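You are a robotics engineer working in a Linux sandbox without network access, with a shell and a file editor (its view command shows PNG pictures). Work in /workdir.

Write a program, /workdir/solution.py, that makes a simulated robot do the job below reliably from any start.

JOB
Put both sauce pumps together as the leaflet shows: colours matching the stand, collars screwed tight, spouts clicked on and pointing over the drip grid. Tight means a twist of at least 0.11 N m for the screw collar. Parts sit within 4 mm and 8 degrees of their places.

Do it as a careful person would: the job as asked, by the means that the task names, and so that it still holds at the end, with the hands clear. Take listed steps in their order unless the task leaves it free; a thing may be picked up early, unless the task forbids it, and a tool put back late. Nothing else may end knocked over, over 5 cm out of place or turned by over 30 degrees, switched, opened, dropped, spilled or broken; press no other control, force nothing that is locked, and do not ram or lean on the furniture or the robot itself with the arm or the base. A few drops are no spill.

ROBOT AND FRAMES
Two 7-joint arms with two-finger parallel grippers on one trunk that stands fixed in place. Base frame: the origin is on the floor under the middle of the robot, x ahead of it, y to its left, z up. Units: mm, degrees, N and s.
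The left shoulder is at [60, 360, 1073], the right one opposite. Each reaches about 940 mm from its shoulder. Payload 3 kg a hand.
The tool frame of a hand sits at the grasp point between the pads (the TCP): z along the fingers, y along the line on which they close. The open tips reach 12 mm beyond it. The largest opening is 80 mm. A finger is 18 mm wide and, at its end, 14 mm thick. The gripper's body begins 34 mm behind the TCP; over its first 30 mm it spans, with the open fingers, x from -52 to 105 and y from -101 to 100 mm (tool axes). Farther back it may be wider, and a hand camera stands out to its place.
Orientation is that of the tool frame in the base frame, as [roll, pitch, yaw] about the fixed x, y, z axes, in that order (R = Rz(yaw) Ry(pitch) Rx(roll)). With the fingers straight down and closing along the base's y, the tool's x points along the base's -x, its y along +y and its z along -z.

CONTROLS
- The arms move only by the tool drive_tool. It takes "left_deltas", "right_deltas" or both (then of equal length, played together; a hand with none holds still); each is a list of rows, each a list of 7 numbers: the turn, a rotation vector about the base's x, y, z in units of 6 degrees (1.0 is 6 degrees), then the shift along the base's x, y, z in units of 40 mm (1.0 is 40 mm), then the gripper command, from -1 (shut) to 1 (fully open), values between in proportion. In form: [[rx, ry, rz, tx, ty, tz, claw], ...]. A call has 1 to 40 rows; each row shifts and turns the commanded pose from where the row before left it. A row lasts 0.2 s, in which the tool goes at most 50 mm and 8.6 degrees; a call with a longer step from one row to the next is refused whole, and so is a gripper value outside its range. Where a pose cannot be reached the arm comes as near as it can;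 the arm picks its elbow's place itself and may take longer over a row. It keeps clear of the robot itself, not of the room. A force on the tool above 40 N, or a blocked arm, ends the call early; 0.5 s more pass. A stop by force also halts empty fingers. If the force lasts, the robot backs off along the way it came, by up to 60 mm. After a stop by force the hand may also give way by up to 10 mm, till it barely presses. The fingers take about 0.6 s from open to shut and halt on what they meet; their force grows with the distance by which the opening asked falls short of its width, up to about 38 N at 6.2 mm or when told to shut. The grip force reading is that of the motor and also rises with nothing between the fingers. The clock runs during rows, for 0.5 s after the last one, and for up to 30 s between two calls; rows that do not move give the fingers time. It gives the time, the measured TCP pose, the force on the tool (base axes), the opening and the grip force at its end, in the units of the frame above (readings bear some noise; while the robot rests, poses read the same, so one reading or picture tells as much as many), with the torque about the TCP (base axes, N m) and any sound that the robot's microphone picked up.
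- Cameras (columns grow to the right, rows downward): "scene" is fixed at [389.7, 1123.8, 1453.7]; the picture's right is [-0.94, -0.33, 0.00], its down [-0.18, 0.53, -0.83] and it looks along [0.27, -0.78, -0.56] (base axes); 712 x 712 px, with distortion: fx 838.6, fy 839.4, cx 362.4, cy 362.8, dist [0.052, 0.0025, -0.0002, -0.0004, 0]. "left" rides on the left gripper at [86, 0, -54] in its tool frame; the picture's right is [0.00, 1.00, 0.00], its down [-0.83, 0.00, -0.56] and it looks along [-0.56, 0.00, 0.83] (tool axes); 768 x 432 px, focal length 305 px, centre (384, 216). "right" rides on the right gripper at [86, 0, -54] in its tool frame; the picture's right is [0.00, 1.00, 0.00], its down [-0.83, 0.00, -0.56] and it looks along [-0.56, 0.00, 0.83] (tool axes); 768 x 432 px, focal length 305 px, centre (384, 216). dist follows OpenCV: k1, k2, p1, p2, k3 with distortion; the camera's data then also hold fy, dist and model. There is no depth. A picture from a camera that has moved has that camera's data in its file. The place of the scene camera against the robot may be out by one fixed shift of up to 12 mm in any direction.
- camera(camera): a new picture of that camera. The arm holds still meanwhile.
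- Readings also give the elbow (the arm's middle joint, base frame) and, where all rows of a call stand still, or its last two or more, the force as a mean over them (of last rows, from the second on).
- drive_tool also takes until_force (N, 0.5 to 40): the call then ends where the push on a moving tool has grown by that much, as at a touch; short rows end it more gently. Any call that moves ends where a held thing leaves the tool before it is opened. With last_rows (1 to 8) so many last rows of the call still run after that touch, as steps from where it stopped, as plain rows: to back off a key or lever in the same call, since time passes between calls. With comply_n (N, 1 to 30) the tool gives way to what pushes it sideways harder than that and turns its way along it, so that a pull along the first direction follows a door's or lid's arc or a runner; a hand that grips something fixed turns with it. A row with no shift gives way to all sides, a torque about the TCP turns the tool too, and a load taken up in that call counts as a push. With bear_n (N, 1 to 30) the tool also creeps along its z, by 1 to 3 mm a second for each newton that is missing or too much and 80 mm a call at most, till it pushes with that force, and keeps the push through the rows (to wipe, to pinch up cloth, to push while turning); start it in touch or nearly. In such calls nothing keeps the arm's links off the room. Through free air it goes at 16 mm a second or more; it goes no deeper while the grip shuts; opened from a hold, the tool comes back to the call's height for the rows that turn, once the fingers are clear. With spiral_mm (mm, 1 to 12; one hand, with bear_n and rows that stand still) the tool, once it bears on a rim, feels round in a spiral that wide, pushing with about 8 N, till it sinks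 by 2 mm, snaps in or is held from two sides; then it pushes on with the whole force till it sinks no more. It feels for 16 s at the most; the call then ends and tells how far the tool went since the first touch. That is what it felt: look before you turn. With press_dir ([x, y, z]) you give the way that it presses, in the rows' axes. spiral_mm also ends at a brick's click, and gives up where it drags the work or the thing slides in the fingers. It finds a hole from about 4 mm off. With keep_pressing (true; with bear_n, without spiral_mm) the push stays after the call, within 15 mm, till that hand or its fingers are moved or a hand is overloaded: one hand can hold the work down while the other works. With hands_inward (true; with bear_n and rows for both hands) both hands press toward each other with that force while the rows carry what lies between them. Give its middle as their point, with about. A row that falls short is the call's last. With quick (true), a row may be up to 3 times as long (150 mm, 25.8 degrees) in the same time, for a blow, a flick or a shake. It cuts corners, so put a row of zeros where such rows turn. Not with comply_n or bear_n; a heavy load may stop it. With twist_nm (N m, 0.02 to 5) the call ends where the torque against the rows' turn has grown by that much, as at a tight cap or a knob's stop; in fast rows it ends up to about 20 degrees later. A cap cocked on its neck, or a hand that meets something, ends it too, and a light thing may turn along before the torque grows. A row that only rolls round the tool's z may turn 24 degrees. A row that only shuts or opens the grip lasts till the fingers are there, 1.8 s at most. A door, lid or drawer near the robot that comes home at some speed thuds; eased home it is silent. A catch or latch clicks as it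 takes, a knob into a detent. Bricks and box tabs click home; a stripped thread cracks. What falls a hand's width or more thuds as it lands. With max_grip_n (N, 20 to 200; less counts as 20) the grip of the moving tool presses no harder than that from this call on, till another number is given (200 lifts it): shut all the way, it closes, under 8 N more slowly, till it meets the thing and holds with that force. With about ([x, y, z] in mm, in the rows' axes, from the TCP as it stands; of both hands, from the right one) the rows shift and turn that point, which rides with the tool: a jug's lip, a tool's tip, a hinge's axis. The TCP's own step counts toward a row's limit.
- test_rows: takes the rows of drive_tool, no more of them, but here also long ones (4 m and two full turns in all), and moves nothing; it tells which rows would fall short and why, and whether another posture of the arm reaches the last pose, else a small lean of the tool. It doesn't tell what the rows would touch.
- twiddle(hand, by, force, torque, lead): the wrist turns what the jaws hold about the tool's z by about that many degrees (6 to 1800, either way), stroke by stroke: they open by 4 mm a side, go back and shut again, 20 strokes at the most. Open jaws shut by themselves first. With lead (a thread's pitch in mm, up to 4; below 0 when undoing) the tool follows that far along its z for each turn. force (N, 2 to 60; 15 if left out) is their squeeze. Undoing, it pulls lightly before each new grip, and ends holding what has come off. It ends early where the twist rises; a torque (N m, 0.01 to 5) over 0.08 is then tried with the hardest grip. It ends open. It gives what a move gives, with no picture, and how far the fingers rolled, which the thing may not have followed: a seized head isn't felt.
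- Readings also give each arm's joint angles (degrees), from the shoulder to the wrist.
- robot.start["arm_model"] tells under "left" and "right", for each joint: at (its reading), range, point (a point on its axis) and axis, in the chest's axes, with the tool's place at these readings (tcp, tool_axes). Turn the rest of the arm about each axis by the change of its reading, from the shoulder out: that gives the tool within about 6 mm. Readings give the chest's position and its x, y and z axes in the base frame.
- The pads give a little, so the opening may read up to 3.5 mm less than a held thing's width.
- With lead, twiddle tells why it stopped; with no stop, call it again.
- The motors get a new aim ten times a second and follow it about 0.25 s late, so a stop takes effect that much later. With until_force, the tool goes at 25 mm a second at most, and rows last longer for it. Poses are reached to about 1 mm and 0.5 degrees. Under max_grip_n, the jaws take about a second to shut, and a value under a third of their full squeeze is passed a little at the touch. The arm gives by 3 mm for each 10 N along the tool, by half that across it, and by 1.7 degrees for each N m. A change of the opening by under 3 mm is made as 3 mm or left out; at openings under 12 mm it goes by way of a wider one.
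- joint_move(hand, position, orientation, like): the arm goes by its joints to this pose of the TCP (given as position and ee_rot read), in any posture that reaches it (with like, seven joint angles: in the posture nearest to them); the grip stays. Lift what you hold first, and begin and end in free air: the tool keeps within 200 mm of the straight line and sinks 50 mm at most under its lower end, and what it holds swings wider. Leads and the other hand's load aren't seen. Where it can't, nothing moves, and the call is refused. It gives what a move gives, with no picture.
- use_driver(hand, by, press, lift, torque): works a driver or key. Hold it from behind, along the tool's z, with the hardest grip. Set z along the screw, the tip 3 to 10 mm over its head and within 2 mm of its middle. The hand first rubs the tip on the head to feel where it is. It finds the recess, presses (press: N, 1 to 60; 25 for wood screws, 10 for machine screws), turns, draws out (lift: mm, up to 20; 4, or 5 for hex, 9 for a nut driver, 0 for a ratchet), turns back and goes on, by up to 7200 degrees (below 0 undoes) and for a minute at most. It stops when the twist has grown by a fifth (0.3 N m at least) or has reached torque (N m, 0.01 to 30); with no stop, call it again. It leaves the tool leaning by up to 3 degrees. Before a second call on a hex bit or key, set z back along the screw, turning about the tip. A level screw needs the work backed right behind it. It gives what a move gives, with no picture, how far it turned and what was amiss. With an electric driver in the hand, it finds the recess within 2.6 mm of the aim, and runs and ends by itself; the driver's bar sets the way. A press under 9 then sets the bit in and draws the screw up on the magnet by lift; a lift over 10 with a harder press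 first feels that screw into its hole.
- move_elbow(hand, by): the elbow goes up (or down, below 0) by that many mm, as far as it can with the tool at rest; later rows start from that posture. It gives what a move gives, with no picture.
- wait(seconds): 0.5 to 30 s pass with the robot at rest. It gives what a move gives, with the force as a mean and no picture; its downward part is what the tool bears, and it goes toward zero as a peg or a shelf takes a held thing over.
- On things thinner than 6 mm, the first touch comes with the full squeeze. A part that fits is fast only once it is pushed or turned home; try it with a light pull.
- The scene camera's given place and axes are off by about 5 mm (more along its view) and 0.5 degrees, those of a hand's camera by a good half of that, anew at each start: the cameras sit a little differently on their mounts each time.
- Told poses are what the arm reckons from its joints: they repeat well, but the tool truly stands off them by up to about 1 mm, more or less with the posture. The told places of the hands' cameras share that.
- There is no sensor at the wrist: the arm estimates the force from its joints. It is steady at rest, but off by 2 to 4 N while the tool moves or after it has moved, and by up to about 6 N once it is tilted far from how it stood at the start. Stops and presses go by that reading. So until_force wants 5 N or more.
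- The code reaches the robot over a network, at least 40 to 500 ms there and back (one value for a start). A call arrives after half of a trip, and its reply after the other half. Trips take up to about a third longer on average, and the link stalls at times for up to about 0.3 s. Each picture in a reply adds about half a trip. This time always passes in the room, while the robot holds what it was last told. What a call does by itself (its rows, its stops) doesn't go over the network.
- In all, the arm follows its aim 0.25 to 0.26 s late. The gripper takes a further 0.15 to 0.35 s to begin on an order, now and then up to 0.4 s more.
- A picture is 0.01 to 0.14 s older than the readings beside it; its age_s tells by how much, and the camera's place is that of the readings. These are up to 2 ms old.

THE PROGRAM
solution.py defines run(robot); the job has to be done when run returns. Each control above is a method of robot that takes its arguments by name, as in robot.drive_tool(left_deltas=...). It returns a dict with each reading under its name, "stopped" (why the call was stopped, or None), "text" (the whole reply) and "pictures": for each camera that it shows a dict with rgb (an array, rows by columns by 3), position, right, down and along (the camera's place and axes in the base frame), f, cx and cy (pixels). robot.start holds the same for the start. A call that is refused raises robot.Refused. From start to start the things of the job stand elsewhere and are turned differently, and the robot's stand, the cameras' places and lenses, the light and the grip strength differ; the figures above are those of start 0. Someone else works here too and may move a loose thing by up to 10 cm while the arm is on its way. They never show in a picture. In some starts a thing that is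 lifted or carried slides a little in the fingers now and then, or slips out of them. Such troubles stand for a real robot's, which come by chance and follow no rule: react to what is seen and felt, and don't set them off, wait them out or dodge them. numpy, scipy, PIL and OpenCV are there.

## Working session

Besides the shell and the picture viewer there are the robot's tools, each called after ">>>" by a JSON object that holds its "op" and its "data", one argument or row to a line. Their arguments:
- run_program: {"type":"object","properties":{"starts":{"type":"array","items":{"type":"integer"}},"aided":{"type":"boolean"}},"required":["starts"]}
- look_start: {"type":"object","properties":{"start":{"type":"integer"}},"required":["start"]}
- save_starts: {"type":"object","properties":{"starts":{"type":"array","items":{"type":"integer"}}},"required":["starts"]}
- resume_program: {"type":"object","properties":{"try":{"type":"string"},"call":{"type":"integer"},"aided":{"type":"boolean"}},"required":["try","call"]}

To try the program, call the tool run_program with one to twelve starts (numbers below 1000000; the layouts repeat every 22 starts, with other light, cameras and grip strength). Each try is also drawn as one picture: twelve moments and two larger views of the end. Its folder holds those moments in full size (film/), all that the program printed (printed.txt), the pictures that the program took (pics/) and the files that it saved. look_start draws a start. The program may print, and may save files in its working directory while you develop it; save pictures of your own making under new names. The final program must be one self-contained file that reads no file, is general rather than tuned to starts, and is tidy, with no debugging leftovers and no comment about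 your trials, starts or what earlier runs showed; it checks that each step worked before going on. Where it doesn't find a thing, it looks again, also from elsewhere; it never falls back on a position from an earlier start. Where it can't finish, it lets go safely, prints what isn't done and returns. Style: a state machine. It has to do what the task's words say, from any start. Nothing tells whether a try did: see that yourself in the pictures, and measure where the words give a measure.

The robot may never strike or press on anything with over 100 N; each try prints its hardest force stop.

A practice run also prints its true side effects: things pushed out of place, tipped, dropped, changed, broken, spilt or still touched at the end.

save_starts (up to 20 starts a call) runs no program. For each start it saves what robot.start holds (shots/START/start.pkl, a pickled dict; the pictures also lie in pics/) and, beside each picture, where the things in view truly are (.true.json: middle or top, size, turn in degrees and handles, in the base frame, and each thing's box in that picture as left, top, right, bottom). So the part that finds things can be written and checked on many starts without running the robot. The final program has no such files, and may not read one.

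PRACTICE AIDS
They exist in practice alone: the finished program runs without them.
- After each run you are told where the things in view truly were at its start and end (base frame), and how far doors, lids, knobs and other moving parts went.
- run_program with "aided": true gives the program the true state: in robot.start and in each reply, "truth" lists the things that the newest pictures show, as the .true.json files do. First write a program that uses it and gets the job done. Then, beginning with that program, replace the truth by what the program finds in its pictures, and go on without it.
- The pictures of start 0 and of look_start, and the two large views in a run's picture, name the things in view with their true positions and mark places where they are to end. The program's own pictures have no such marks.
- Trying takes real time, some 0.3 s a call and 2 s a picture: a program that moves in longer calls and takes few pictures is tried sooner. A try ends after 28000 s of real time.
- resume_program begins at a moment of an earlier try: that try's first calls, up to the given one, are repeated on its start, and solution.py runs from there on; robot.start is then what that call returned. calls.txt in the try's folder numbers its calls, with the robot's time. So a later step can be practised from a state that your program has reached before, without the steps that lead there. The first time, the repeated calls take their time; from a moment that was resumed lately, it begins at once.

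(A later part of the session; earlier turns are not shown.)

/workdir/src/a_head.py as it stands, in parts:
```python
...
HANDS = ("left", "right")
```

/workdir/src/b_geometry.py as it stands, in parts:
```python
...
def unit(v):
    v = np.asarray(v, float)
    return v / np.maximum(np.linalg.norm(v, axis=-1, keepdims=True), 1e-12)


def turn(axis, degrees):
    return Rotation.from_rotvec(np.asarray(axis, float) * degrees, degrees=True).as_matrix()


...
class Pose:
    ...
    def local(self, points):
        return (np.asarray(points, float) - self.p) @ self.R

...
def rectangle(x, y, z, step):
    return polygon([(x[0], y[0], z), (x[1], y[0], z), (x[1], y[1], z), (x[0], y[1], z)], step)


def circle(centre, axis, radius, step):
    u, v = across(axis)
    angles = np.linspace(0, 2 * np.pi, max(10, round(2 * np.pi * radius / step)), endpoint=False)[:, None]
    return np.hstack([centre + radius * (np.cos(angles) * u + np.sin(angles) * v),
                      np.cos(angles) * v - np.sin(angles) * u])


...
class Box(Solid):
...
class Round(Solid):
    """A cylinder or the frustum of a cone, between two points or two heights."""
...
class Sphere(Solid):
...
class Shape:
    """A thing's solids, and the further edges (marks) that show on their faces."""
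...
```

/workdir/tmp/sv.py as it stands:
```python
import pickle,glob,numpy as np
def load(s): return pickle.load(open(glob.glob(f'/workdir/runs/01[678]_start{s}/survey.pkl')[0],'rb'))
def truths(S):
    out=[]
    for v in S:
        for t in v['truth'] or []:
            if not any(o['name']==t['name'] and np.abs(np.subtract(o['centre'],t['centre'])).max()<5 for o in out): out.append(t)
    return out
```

View /workdir/tmp/m.png

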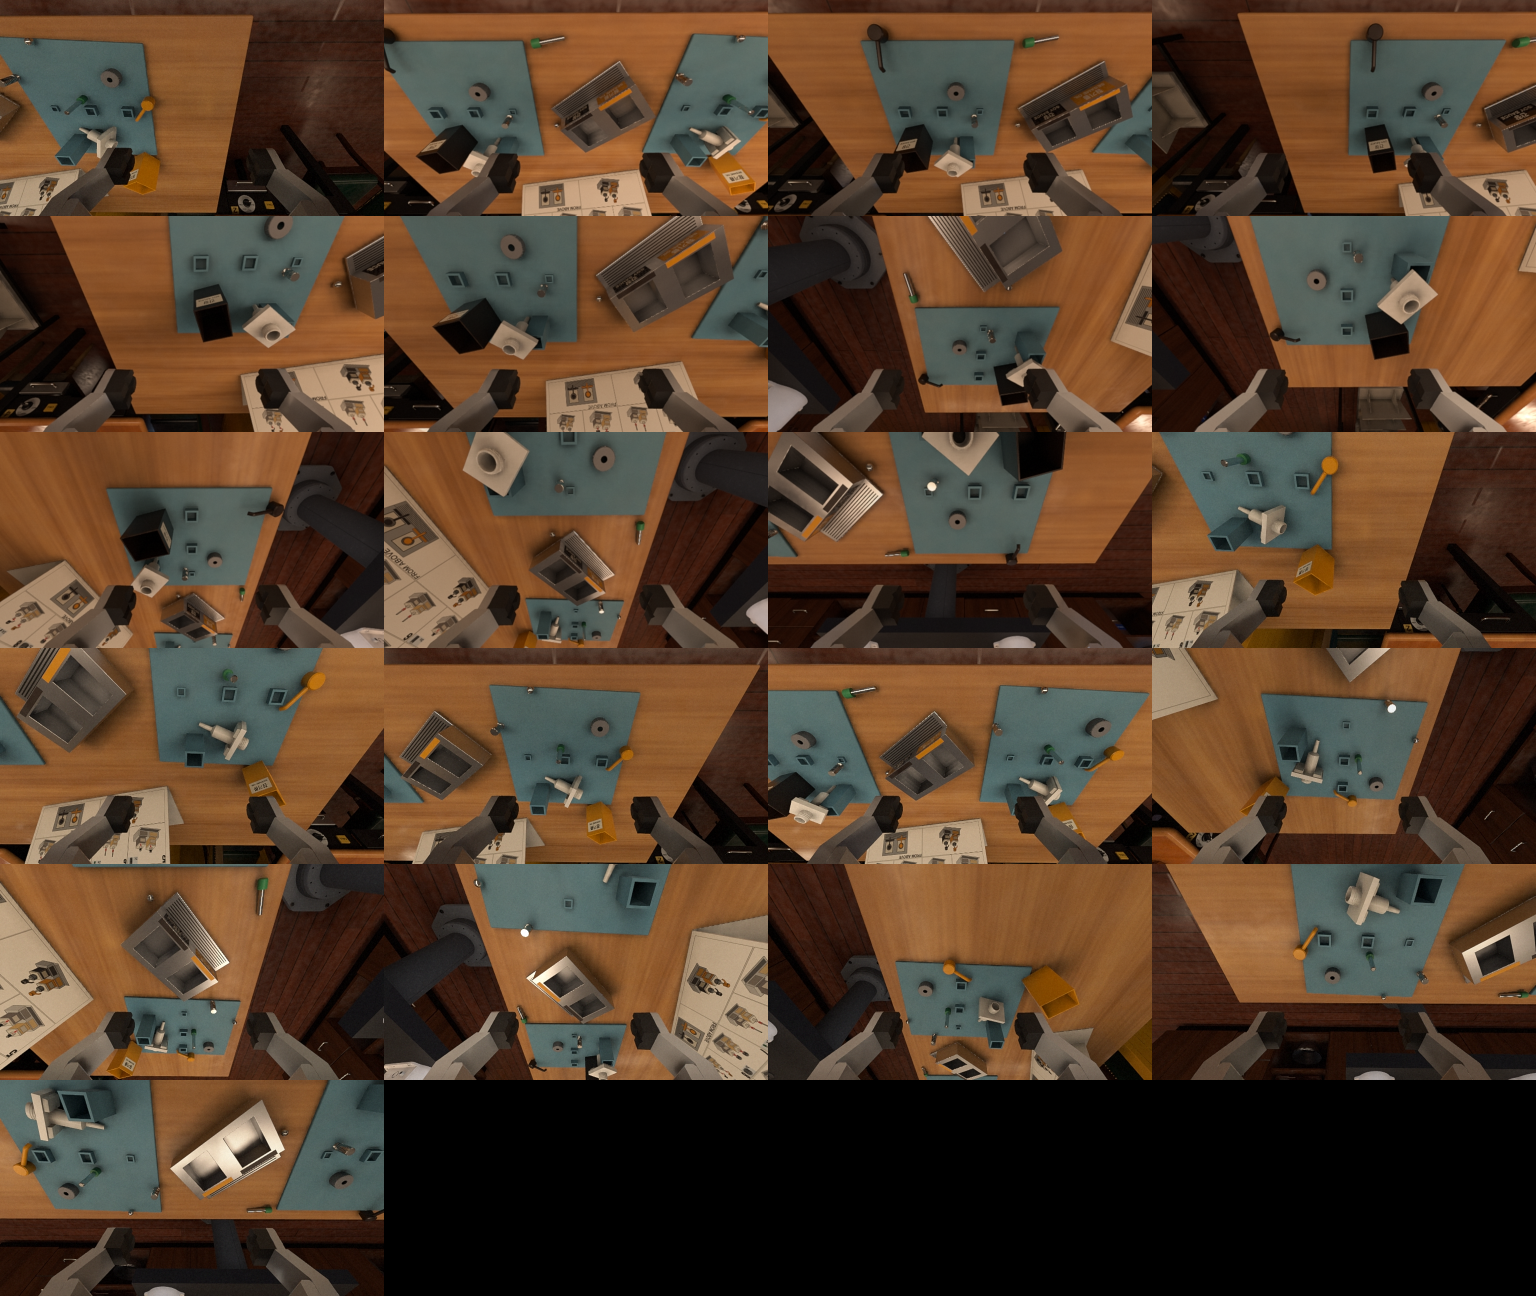

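```bash
cd /workdir && cat > src/c_shapes.py <<'EOF'


# --------------------------------------------------------------------------
# The things' shapes (mm; the origin is at the foot, z runs up the axis)
# --------------------------------------------------------------------------

TABLE = 740.0
MAT = TABLE + 8
POCKET_X, POCKET_Y = 46.0, 20.0
HOLDERS = ((100, 60, 18.5, 14.5, 84), (-5, 90, 8, 5.25, 14), (-5, 0, 13, 9, 20), (-5, -90, 14, 10, 20))


def span(half, middle=0):
    return middle - half, middle + half


def rack_shape(side):
    holders = [Box(span(outer, x), span(outer, side * y), (8, top)) for x, y, outer, _, top in HOLDERS]
    mouths = [rectangle(span(inner, x), span(inner, side * y), top, 6) for x, y, _, inner, top in HOLDERS]
    return Shape([Box(span(165), span(145), (0, 8))] + holders, 8, mouths)


RACKS = {side: rack_shape(side) for side in (1, -1)}
STAND = Shape([Box(span(95), (-30, 70), (0, 50)), Box(span(95), (-70, -30), (0, 6))], 5,
              [rectangle(span(28.75, x), span(36, POCKET_Y), 50, 4) for x in span(POCKET_X)]
              + [rectangle(span(36, x), (-30, -20), 50.01, 5) for x in span(POCKET_X)])
JAR = Shape([Box(span(28), span(35), (0, 90))], 4, [rectangle(span(25.7), span(32.7), 90, 4)])
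BARREL = Shape([Round(0, 28, 4.5), Round(28, 34, 4.5, 13.2, rims=(1,)), Round(34, 74.4, 13.2, rims=()),
                Box(span(28), span(35), (78.4, 88)), Round(88, 106, 13, rims=(1,))], 2.5,
               [circle(106 * Z, Z, 9.7, 2.5)], plain=[Box(span(25), span(32), (74.4, 78.4))])
BALL = Shape([Sphere((0, 0, 7), 7)], 1.5)
SPRING = Shape([Round(0, 34, 7.6)], 1.5)
PLUNGER = Shape([Round(0, 16, 8.3), Round(16, 61.7, 4.85, rims=()), Round(61.7, 63.5, 4.85, 3.6, rims=(1,))], 1.5)
COLLAR = Shape([Round(0, 18.7, 18.3)], 2, [circle(18.7 * Z, Z, 4.8, 1.5), circle(0 * Z, Z, 14.5, 2)])
SPOUT = Shape([Round(0, 20.4, 14), Round(20.4, 22, 14, 12.5, rims=()),
               Round((0, -12, 15.8), (0, -58, 15.8), 3.75, rims=()),
               Round((0, -58, 15.8), (0, -64, 6.7), 3.75, rims=(1,))], 2, [circle(0 * Z, Z, 5, 1.5)])
EOF
cat > tmp/col.py <<'EOF'
import sys; sys.path.insert(0,'/workdir/tmp')
from sv import *
for f in ('a_head','b_geometry','c_shapes'): exec(open(f'/workdir/src/{f}.py').read())
np.set_printoptions(precision=2,suppress=True,linewidth=170)
def campose(p): 
    R=np.stack([p['right'],p['down'],p['along']],1); u,_,v=np.linalg.svd(R); return Pose(p['position'],u@v)
def proj(c,Pw,p):
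    q=c.local(Pw); return np.stack([p['cx']+p['f']*q[:,0]/q[:,2]-.5,p['cy']+p['f']*q[:,1]/q[:,2]-.5],1),q[:,2]
rng=np.random.default_rng(0)
out={}
for s in range(100,122):
    S=load(s); T=truths(S)
    print(s,len(T),[ (v['pic']['f'],v['pic']['cx']) for v in S[:2]],end=' ')
    for v in S:
        p=v['pic']; c=campose(p); im=cv2.GaussianBlur(p['rgb'].astype('f4'),(0,0),0.7)
        def samp(P):
            uv,z=proj(c,P,p); ok=(z>30)&(uv[:,0]>4)&(uv[:,0]<764)&(uv[:,1]>4)&(uv[:,1]<290)
            return im[uv[ok,1].round().astype(int),uv[ok,0].round().astype(int)]
        G=np.stack([rng.uniform(560,980,4000),rng.uniform(-400,750,4000),np.full(4000,740)],1)
        onmat=np.zeros(4000,bool); nearmat=np.zeros(4000,bool)
        for t in T:
            if 'rack' in t['name']:
                l=Pose(t['centre'],turn(Z,t['yaw'])).local(G); onmat|=(abs(l[:,0])<130)&(abs(l[:,1])<150); nearmat|=(abs(l[:,0])<165)&(abs(l[:,1])<185)
        free=np.ones(4000,bool)
        for t in T:
            if 'rack' in t['name'] or 'leaflet' in t['name']: continue
            cc=np.array(t['centre']); r=np.linalg.norm(t['size'])/2+3
            free&=np.linalg.norm(np.cross(unit(G-c.p),cc-c.p),axis=1)>r
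        d={'wood':samp(G[free&~nearmat]),'mat':samp(G[free&onmat])}
        for t in T:
            n=t['name']; cc=np.array(t['centre'],float)
            if t['tilt']>4 and 'ball' not in n and 'jar' not in n: continue
            P=Pose(cc,turn(Z,t['yaw'])); U=lambda a,b,c_:rng.uniform(-1,1,(60,3))*[a,b,c_]
            if 'jar' in n: k,pts=n[:3]+'jar',P(U(20,26,35))
            elif 'spout' in n: k,pts=n[:3]+'spout',P(U(7,7,6)+[0,26.5,0])
            elif 'collar' in n: k,pts='collar',P(U(10,10,4))
            elif 'barrel' in n: k,pts='barrel',P(U(20,26,1)+[0,0,30])
            elif 'plunger' in n: k,pts='green',P(U(3,3,3)+[0,0,-24])
            elif 'spring' in n: k,pts='spring',P(U(3,3,10))
            elif 'ball' in n: k,pts='ball',P(U(3,3,3))
            elif 'stand' in n: k,pts='stand',P(U(85,40,15)+[0,20,0])
            else: continue
            if np.linalg.norm(cc-c.p)<480: d[k]=np.vstack([d.get(k,np.zeros((0,3))),samp(pts)])
        out.setdefault((s,v['hand']),[]).append(d)
    for h in HANDS:
        print(h,[np.median(np.vstack([d[k] for d in out[s,h]]),0).round() for k in ('wood','mat')],end=' ')
    print()
pickle.dump(out,open('/workdir/tmp/col.pkl','wb'))
EOF
python3 tmp/col.py | sed 's/array//g'
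```

```text
100 18 [(305.0, 384.0), (305.0, 384.0)] left [([150.,  92.,  47.], dtype=float32), ([ 88., 105., 100.], dtype=float32)] right [([160.,  99.,  51.], dtype=float32), ([ 91., 109., 104.], dtype=float32)] 
101 18 [(305.0, 384.0), (305.0, 384.0)] left [([182., 112.,  59.], dtype=float32), ([105., 123., 118.], dtype=float32)] right [([183., 116.,  63.], dtype=float32), ([104., 126., 123.], dtype=float32)] 
102 17 [(305.0, 384.0), (305.0, 384.0)] left [([141.,  86.,  43.], dtype=float32), ([79., 95., 89.], dtype=float32)] right [([141.,  89.,  46.], dtype=float32), ([79., 99., 95.], dtype=float32)] 
103 18 [(305.0, 384.0), (305.0, 384.0)] left [([153.,  94.,  48.], dtype=float32), ([ 86., 105.,  98.], dtype=float32)] right [([137.,  86.,  43.], dtype=float32), ([77., 95., 90.], dtype=float32)] 
104 17 [(305.0, 384.0), (305.0, 384.0)] left [([137.,  86.,  44.], dtype=float32), ([77., 95., 91.], dtype=float32)] right [([135.,  82.,  41.], dtype=float32), ([75., 90., 85.], dtype=float32)] 
105 17 [(305.0, 384.0), (305.0, 384.0)] left [([143.,  91.,  48.], dtype=float32), ([ 81., 100.,  97.], dtype=float32)] right [([139.,  83.,  42.], dtype=float32), ([80., 93., 88.], dtype=float32)] 
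106 17 [(305.0, 384.0), (305.0, 384.0)] left [([136.,  81.,  39.], dtype=float32), ([76., 88., 81.], dtype=float32)] right [([137.,  84.,  43.], dtype=float32), ([75., 90., 87.], dtype=float32)] 
107 17 [(305.0, 384.0), (305.0, 384.0)] left [([170., 109.,  59.], dtype=float32), ([ 95., 117., 116.], dtype=float32)] right [([160., 102.,  53.], dtype=float32), ([ 89., 110., 107.], dtype=float32)] 
108 18 [(305.0, 384.0), (305.0, 384.0)] left [([140.,  87.,  44.], dtype=float32), ([79., 95., 89.], dtype=float32)] right [([139.,  81.,  40.], dtype=float32), ([80., 90., 85.], dtype=float32)] 
109 18 [(305.0, 384.0), (305.0, 384.0)] left [([157., 105.,  57.], dtype=float32), ([ 87., 111., 109.], dtype=float32)] right [([156., 101.,  54.], dtype=float32), ([ 86., 107., 105.], dtype=float32)] 
110 18 [(305.0, 384.0), (305.0, 384.0)] left [([139.,  85.,  42.], dtype=float32), ([76., 92., 87.], dtype=float32)] right [([138.,  82.,  41.], dtype=float32), ([76., 89., 84.], dtype=float32)] 
111 18 [(305.0, 384.0), (305.0, 384.0)] left [([131.,  81.,  40.], dtype=float32), ([73., 89., 85.], dtype=float32)] right [([159.,  97.,  50.], dtype=float32), ([ 90., 106., 101.], dtype=float32)] 
112 17 [(305.0, 384.0), (305.0, 384.0)] left [([137.,  88.,  46.], dtype=float32), ([77., 97., 95.], dtype=float32)] right [([139.,  86.,  44.], dtype=float32), ([77., 95., 91.], dtype=float32)] 
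113 17 [(305.0, 384.0), (305.0, 384.0)] left [([158., 100.,  56.], dtype=float32), ([ 89., 110., 110.], dtype=float32)] right [([147.,  90.,  49.], dtype=float32), ([82., 99., 99.], dtype=float32)] 
114 18 [(305.0, 384.0), (305.0, 384.0)] left [([167., 106.,  57.], dtype=float32), ([ 99., 119., 115.], dtype=float32)] right [([149.,  97.,  52.], dtype=float32), ([ 83., 105., 102.], dtype=float32)] 
115 17 [(305.0, 384.0), (305.0, 384.0)] left [([153.,  94.,  49.], dtype=float32), ([ 85., 102., 100.], dtype=float32)] right [([143.,  86.,  45.], dtype=float32), ([78., 93., 91.], dtype=float32)] 
116 17 [(305.0, 384.0), (305.0, 384.0)] left [([153.,  89.,  45.], dtype=float32), ([86., 97., 91.], dtype=float32)] right [([149.,  90.,  47.], dtype=float32), ([83., 98., 95.], dtype=float32)] 
117 17 [(305.0, 384.0), (305.0, 384.0)] left [([156.,  95.,  49.], dtype=float32), ([ 86., 101.,  96.], dtype=float32)] right [([135.,  83.,  43.], dtype=float32), ([76., 92., 89.], dtype=float32)] 
118 17 [(305.0, 384.0), (305.0, 384.0)] left [([149.,  97.,  51.], dtype=float32), ([ 83., 104., 100.], dtype=float32)] right [([145.,  88.,  45.], dtype=float32), ([76., 91., 87.], dtype=float32)] 
119 18 [(305.0, 384.0), (305.0, 384.0)] left [([141.,  87.,  44.], dtype=float32), ([78., 95., 90.], dtype=float32)] right [([153.,  90.,  45.], dtype=float32), ([85., 97., 91.], dtype=float32)] 
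120 18 [(305.0, 384.0), (305.0, 384.0)] left [([131.,  80.,  40.], dtype=float32), ([72., 87., 82.], dtype=float32)] right [([154.,  92.,  48.], dtype=float32), ([85., 99., 95.], dtype=float32)] 
121 18 [(305.0, 384.0), (305.0, 384.0)] left [([163., 100.,  51.], dtype=float32), ([ 91., 108., 100.], dtype=float32)] right [([153., 100.,  54.], dtype=float32), ([ 87., 110., 107.], dtype=float32)] 
```

```bash
cd /workdir && cat > tmp/col2.py <<'EOF'
import pickle,numpy as np,cv2
out=pickle.load(open('/workdir/tmp/col.pkl','rb'))
C={}
for key,L in out.items():
    w=np.median(np.vstack([d['wood'] for d in L]),0)
    for d in L:
        for k,v in d.items(): C.setdefault(k,[]).append(v/w*[150,92,47])
C={k:np.vstack(v) for k,v in C.items()}
tiles=[]
for k,v in C.items():
    v=v+4; a=np.log(v[:,0]/v[:,1]); b=np.log(v[:,1]/v[:,2]); l=np.log(v[:,1])
    print(k,len(v),'rg',np.percentile(a,[2,16,50,84,98]).round(2),'gb',np.percentile(b,[2,16,50,84,98]).round(2),'G',np.percentile(v[:,1],[2,16,50,84,98]).round())
    t=[]
    for x,y,rx,ry in ((a,b,(-.8,1.0),(-.3,2.0)),(a,l,(-.8,1.0),(1.5,5.7))):
        H=np.histogram2d(y,x,bins=(200,250),range=(ry,rx))[0][::-1]; H=np.log1p(H/H.max()*300); H=(H/H.max()*255).astype('u1')
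        H=cv2.applyColorMap(H,cv2.COLORMAP_INFERNO)
        for g in (-.5,0,.5): H[:,int((g+.8)/1.8*250)]//=2; H[:,int((g+.8)/1.8*250)]+=50
        for g in ((0,.5,1,1.5) if ry[1]==2 else (2,3,4,5)): r=int(199-(g-ry[0])/(ry[1]-ry[0])*200); H[r]//=2;H[r]+=50
        t.append(H)
    T=np.hstack(t); cv2.putText(T,k,(5,15),0,.5,(255,255,255)); tiles.append(T)
while len(tiles)%3: tiles.append(np.zeros_like(tiles[0]))
cv2.imwrite('/workdir/tmp/m.png',np.vstack([np.hstack(tiles[i:i+3]) for i in range(0,len(tiles),3)]))
EOF
python3 tmp/col2.py
```

```text
wood 176154 rg [0.41 0.45 0.47 0.49 0.51] gb [0.5  0.59 0.63 0.67 0.71] G [ 76.  87.  96. 105. 116.]
mat 158201 rg [-0.26 -0.2  -0.17 -0.14 -0.12] gb [0.01 0.03 0.05 0.07 0.08] G [ 50.  93. 104. 113. 121.]
sesjar 5683 rg [0.16 0.47 0.54 0.72 0.97] gb [0.25 0.95 1.56 2.16 2.79] G [ 17.  34.  72.  89. 124.]
spring 20205 rg [-0.19 -0.11  0.08  0.21  0.44] gb [0.04 0.08 0.15 0.24 0.54] G [ 36.  51.  63.  94. 237.]
green 20583 rg [-0.8  -0.67 -0.5  -0.31  0.16] gb [0.15 0.37 0.5  0.57 0.8 ] G [35. 48. 66. 79. 93.]
collar 17462 rg [-0.1   0.13  0.15  0.17  0.27] gb [0.08 0.13 0.15 0.17 0.26] G [  8.  47.  92. 105. 114.]
sesspout 6643 rg [0.43 0.47 0.52 0.54 0.58] gb [0.8  1.04 1.57 1.92 2.29] G [ 49.  90. 112. 127. 138.]
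barrel 4022 rg [0.13 0.14 0.16 0.17 0.2 ] gb [0.16 0.18 0.2  0.22 0.26] G [ 53. 111. 147. 169. 187.]
ball 22030 rg [-0.17  0.01  0.11  0.2   0.44] gb [0.04 0.08 0.15 0.22 0.57] G [ 51.  64.  84. 141. 201.]
stand 14340 rg [0.09 0.14 0.16 0.2  0.48] gb [0.1  0.13 0.15 0.19 0.91] G [ 26.  43.  72. 118. 226.]
soyjar 6965 rg [-0.04  0.1   0.22  0.43  0.63] gb [-0.04  0.09  0.19  0.32  0.8 ] G [  4.   6.  21.  33. 127.]
soyspout 9407 rg [0.01 0.23 0.3  0.36 0.48] gb [0.11 0.2  0.25 0.3  0.49] G [17. 26. 37. 60. 82.]
```

View /workdir/tmp/m.png

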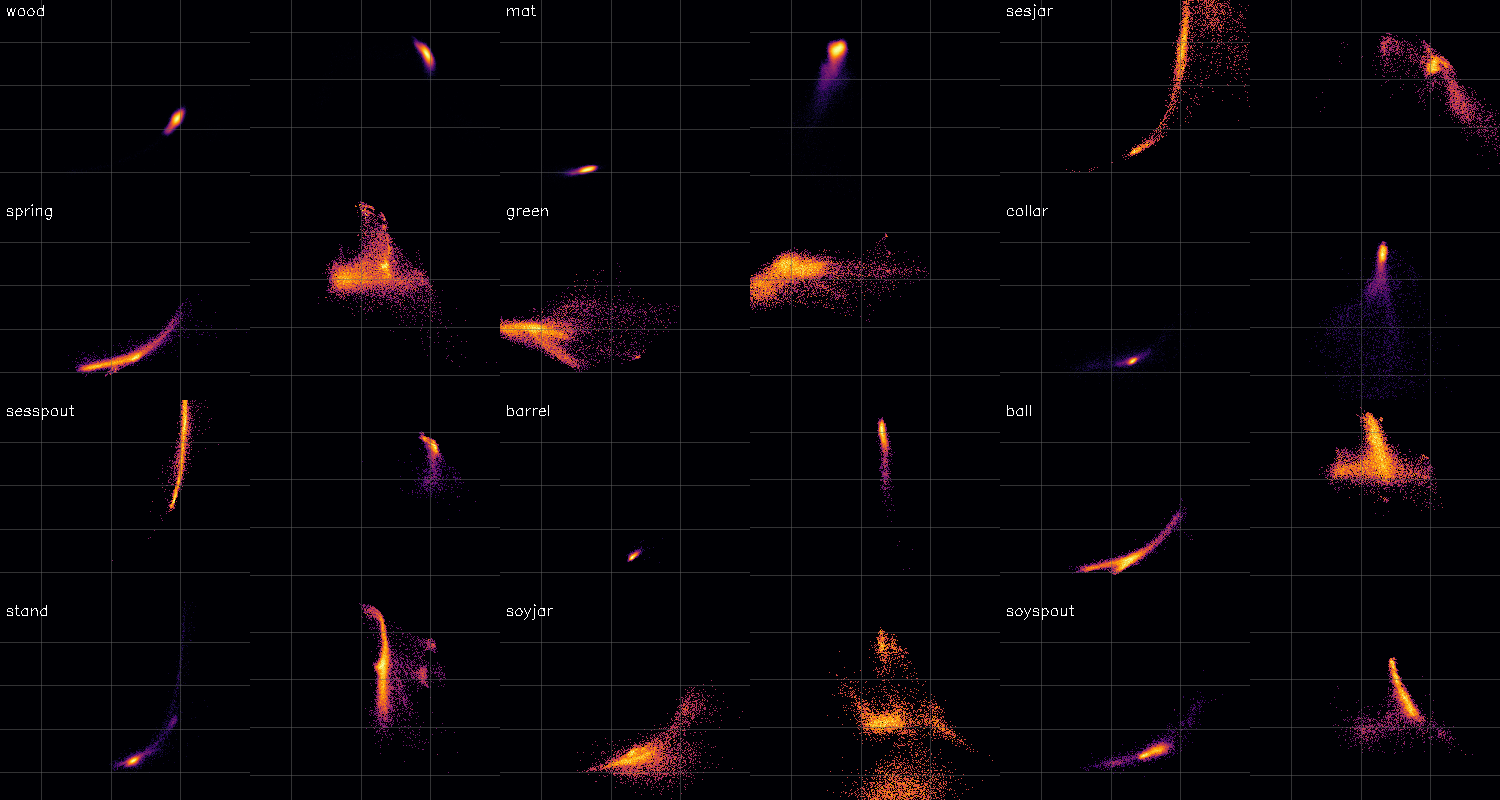

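```bash
cd /workdir && cat > tmp/cls.py <<'EOF'
import sys; sys.path.insert(0,'/workdir/tmp')
from sv import *
import cv2
UNKNOWN,WOOD,TEAL,ORANGE,GREEN,DARK,GREY,LIGHT=range(8)
def classify(rgb,gain):
    r,g,b=np.moveaxis(cv2.GaussianBlur(rgb.astype('f4'),(0,0),0.8)*gain+4,2,0)
    red,yellow=np.log(r/g),np.log(g/b)
    return np.select([(yellow>.9)&(red>.3)&(r>40),(red<0.1)&(yellow-red>.5)&(yellow>.25)&(g>25),(red<-.10)&(g>75)|(red<-.15)&(g>20),g<42,(red>.37)&(yellow>.42),g>122],[ORANGE,GREEN,TEAL,DARK,WOOD,LIGHT],GREY).astype('u1')
PAL=np.array([(0,0,0),(150,110,70),(60,130,140),(255,140,0),(0,255,0),(40,0,80),(255,0,255),(255,255,255)],'u1')
def gain(rgb):
    p=rgb[:290:3,::3].reshape(-1,3).astype('f4')+4; red,yel=np.log(p[:,0]/p[:,1]),np.log(p[:,1]/p[:,2])
    w=np.median(p[(abs(red-.47)<.12)&(abs(yel-.63)<.15)&(p[:,1]>60)],0)-4
    return (np.array([150,94,48])/w).astype('f4')
if __name__=='__main__':
    ims=[]
    for a in sys.argv[1:]:
        s,i=map(int,a.split(':')); v=load(s)[i]; rgb=v['pic']['rgb']
        ims.append(np.hstack([rgb,PAL[classify(rgb,gain(rgb))]]))
    cv2.imwrite('/workdir/tmp/m.png',np.vstack(ims)[...,::-1])
    for s in (100,111): print([gain(v['pic']['rgb']).round(2).tolist() for v in load(s)])
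EOF
python3 tmp/cls.py 105:14 120:16 104:13
```

```text
[[0.9399999976158142, 0.9599999785423279, 0.9599999785423279], [0.9700000286102295, 0.9800000190734863, 0.9599999785423279], [0.9599999785423279, 0.9599999785423279, 0.9599999785423279], [0.8799999952316284, 0.8799999952316284, 0.8700000047683716], [0.9599999785423279, 0.9800000190734863, 0.9800000190734863], [0.9399999976158142, 0.9599999785423279, 0.9399999976158142], [0.8799999952316284, 0.8999999761581421, 0.8899999856948853], [0.9399999976158142, 0.9599999785423279, 0.9599999785423279], [0.9900000095367432, 1.0099999904632568, 1.0199999809265137], [0.9800000190734863, 1.0, 1.0199999809265137], [1.0099999904632568, 1.0099999904632568, 0.9599999785423279], [0.949999988079071, 0.9599999785423279, 0.9599999785423279], [1.0499999523162842, 1.0800000429153442, 1.090000033378601], [0.9800000190734863, 1.0, 0.9800000190734863], [0.9599999785423279, 0.9800000190734863, 0.9800000190734863], [1.0399999618530273, 1.0700000524520874, 1.090000033378601], [1.0299999713897705, 1.059999942779541, 1.0700000524520874], [1.059999942779541, 1.090000033378601, 1.090000033378601], [0.9700000286102295, 0.9800000190734863, 0.9800000190734863], [0.9700000286102295, 0.9700000286102295, 0.9200000166893005], [0.9700000286102295, 0.9700000286102295, 0.9200000166893005]]
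[[1.2200000286102295, 1.25, 1.2999999523162842], [0.9300000071525574, 0.949999988079071, 0.9399999976158142], [0.9900000095367432, 1.0099999904632568, 1.0], [0.8700000047683716, 0.8899999856948853, 0.8700000047683716], [0.9399999976158142, 0.9599999785423279, 0.9599999785423279], [1.090000033378601, 1.1200000047683716, 1.1200000047683716], [0.8999999761581421, 0.9300000071525574, 0.9200000166893005], [0.9399999976158142, 0.9599999785423279, 0.9599999785423279], [1.0700000524520874, 1.1100000143051147, 1.1399999856948853], [1.0700000524520874, 1.1100000143051147, 1.1399999856948853], [0.8999999761581421, 0.9100000262260437, 0.8700000047683716], [1.1200000047683716, 1.1299999952316284, 1.1699999570846558], [1.1100000143051147, 1.1299999952316284, 1.1399999856948853], [1.1699999570846558, 1.2100000381469727, 1.2300000190734863], [1.159999966621399, 1.190000057220459, 1.2000000476837158], [1.2000000476837158, 1.2200000286102295, 1.2599999904632568], [1.149999976158142, 1.1699999570846558, 1.2000000476837158], [1.2300000190734863, 1.25, 1.2999999523162842], [1.1100000143051147, 1.1200000047683716, 1.1399999856948853], [1.0299999713897705, 1.0299999713897705, 1.0], [1.159999966621399, 1.1699999570846558, 1.1699999570846558]]
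```

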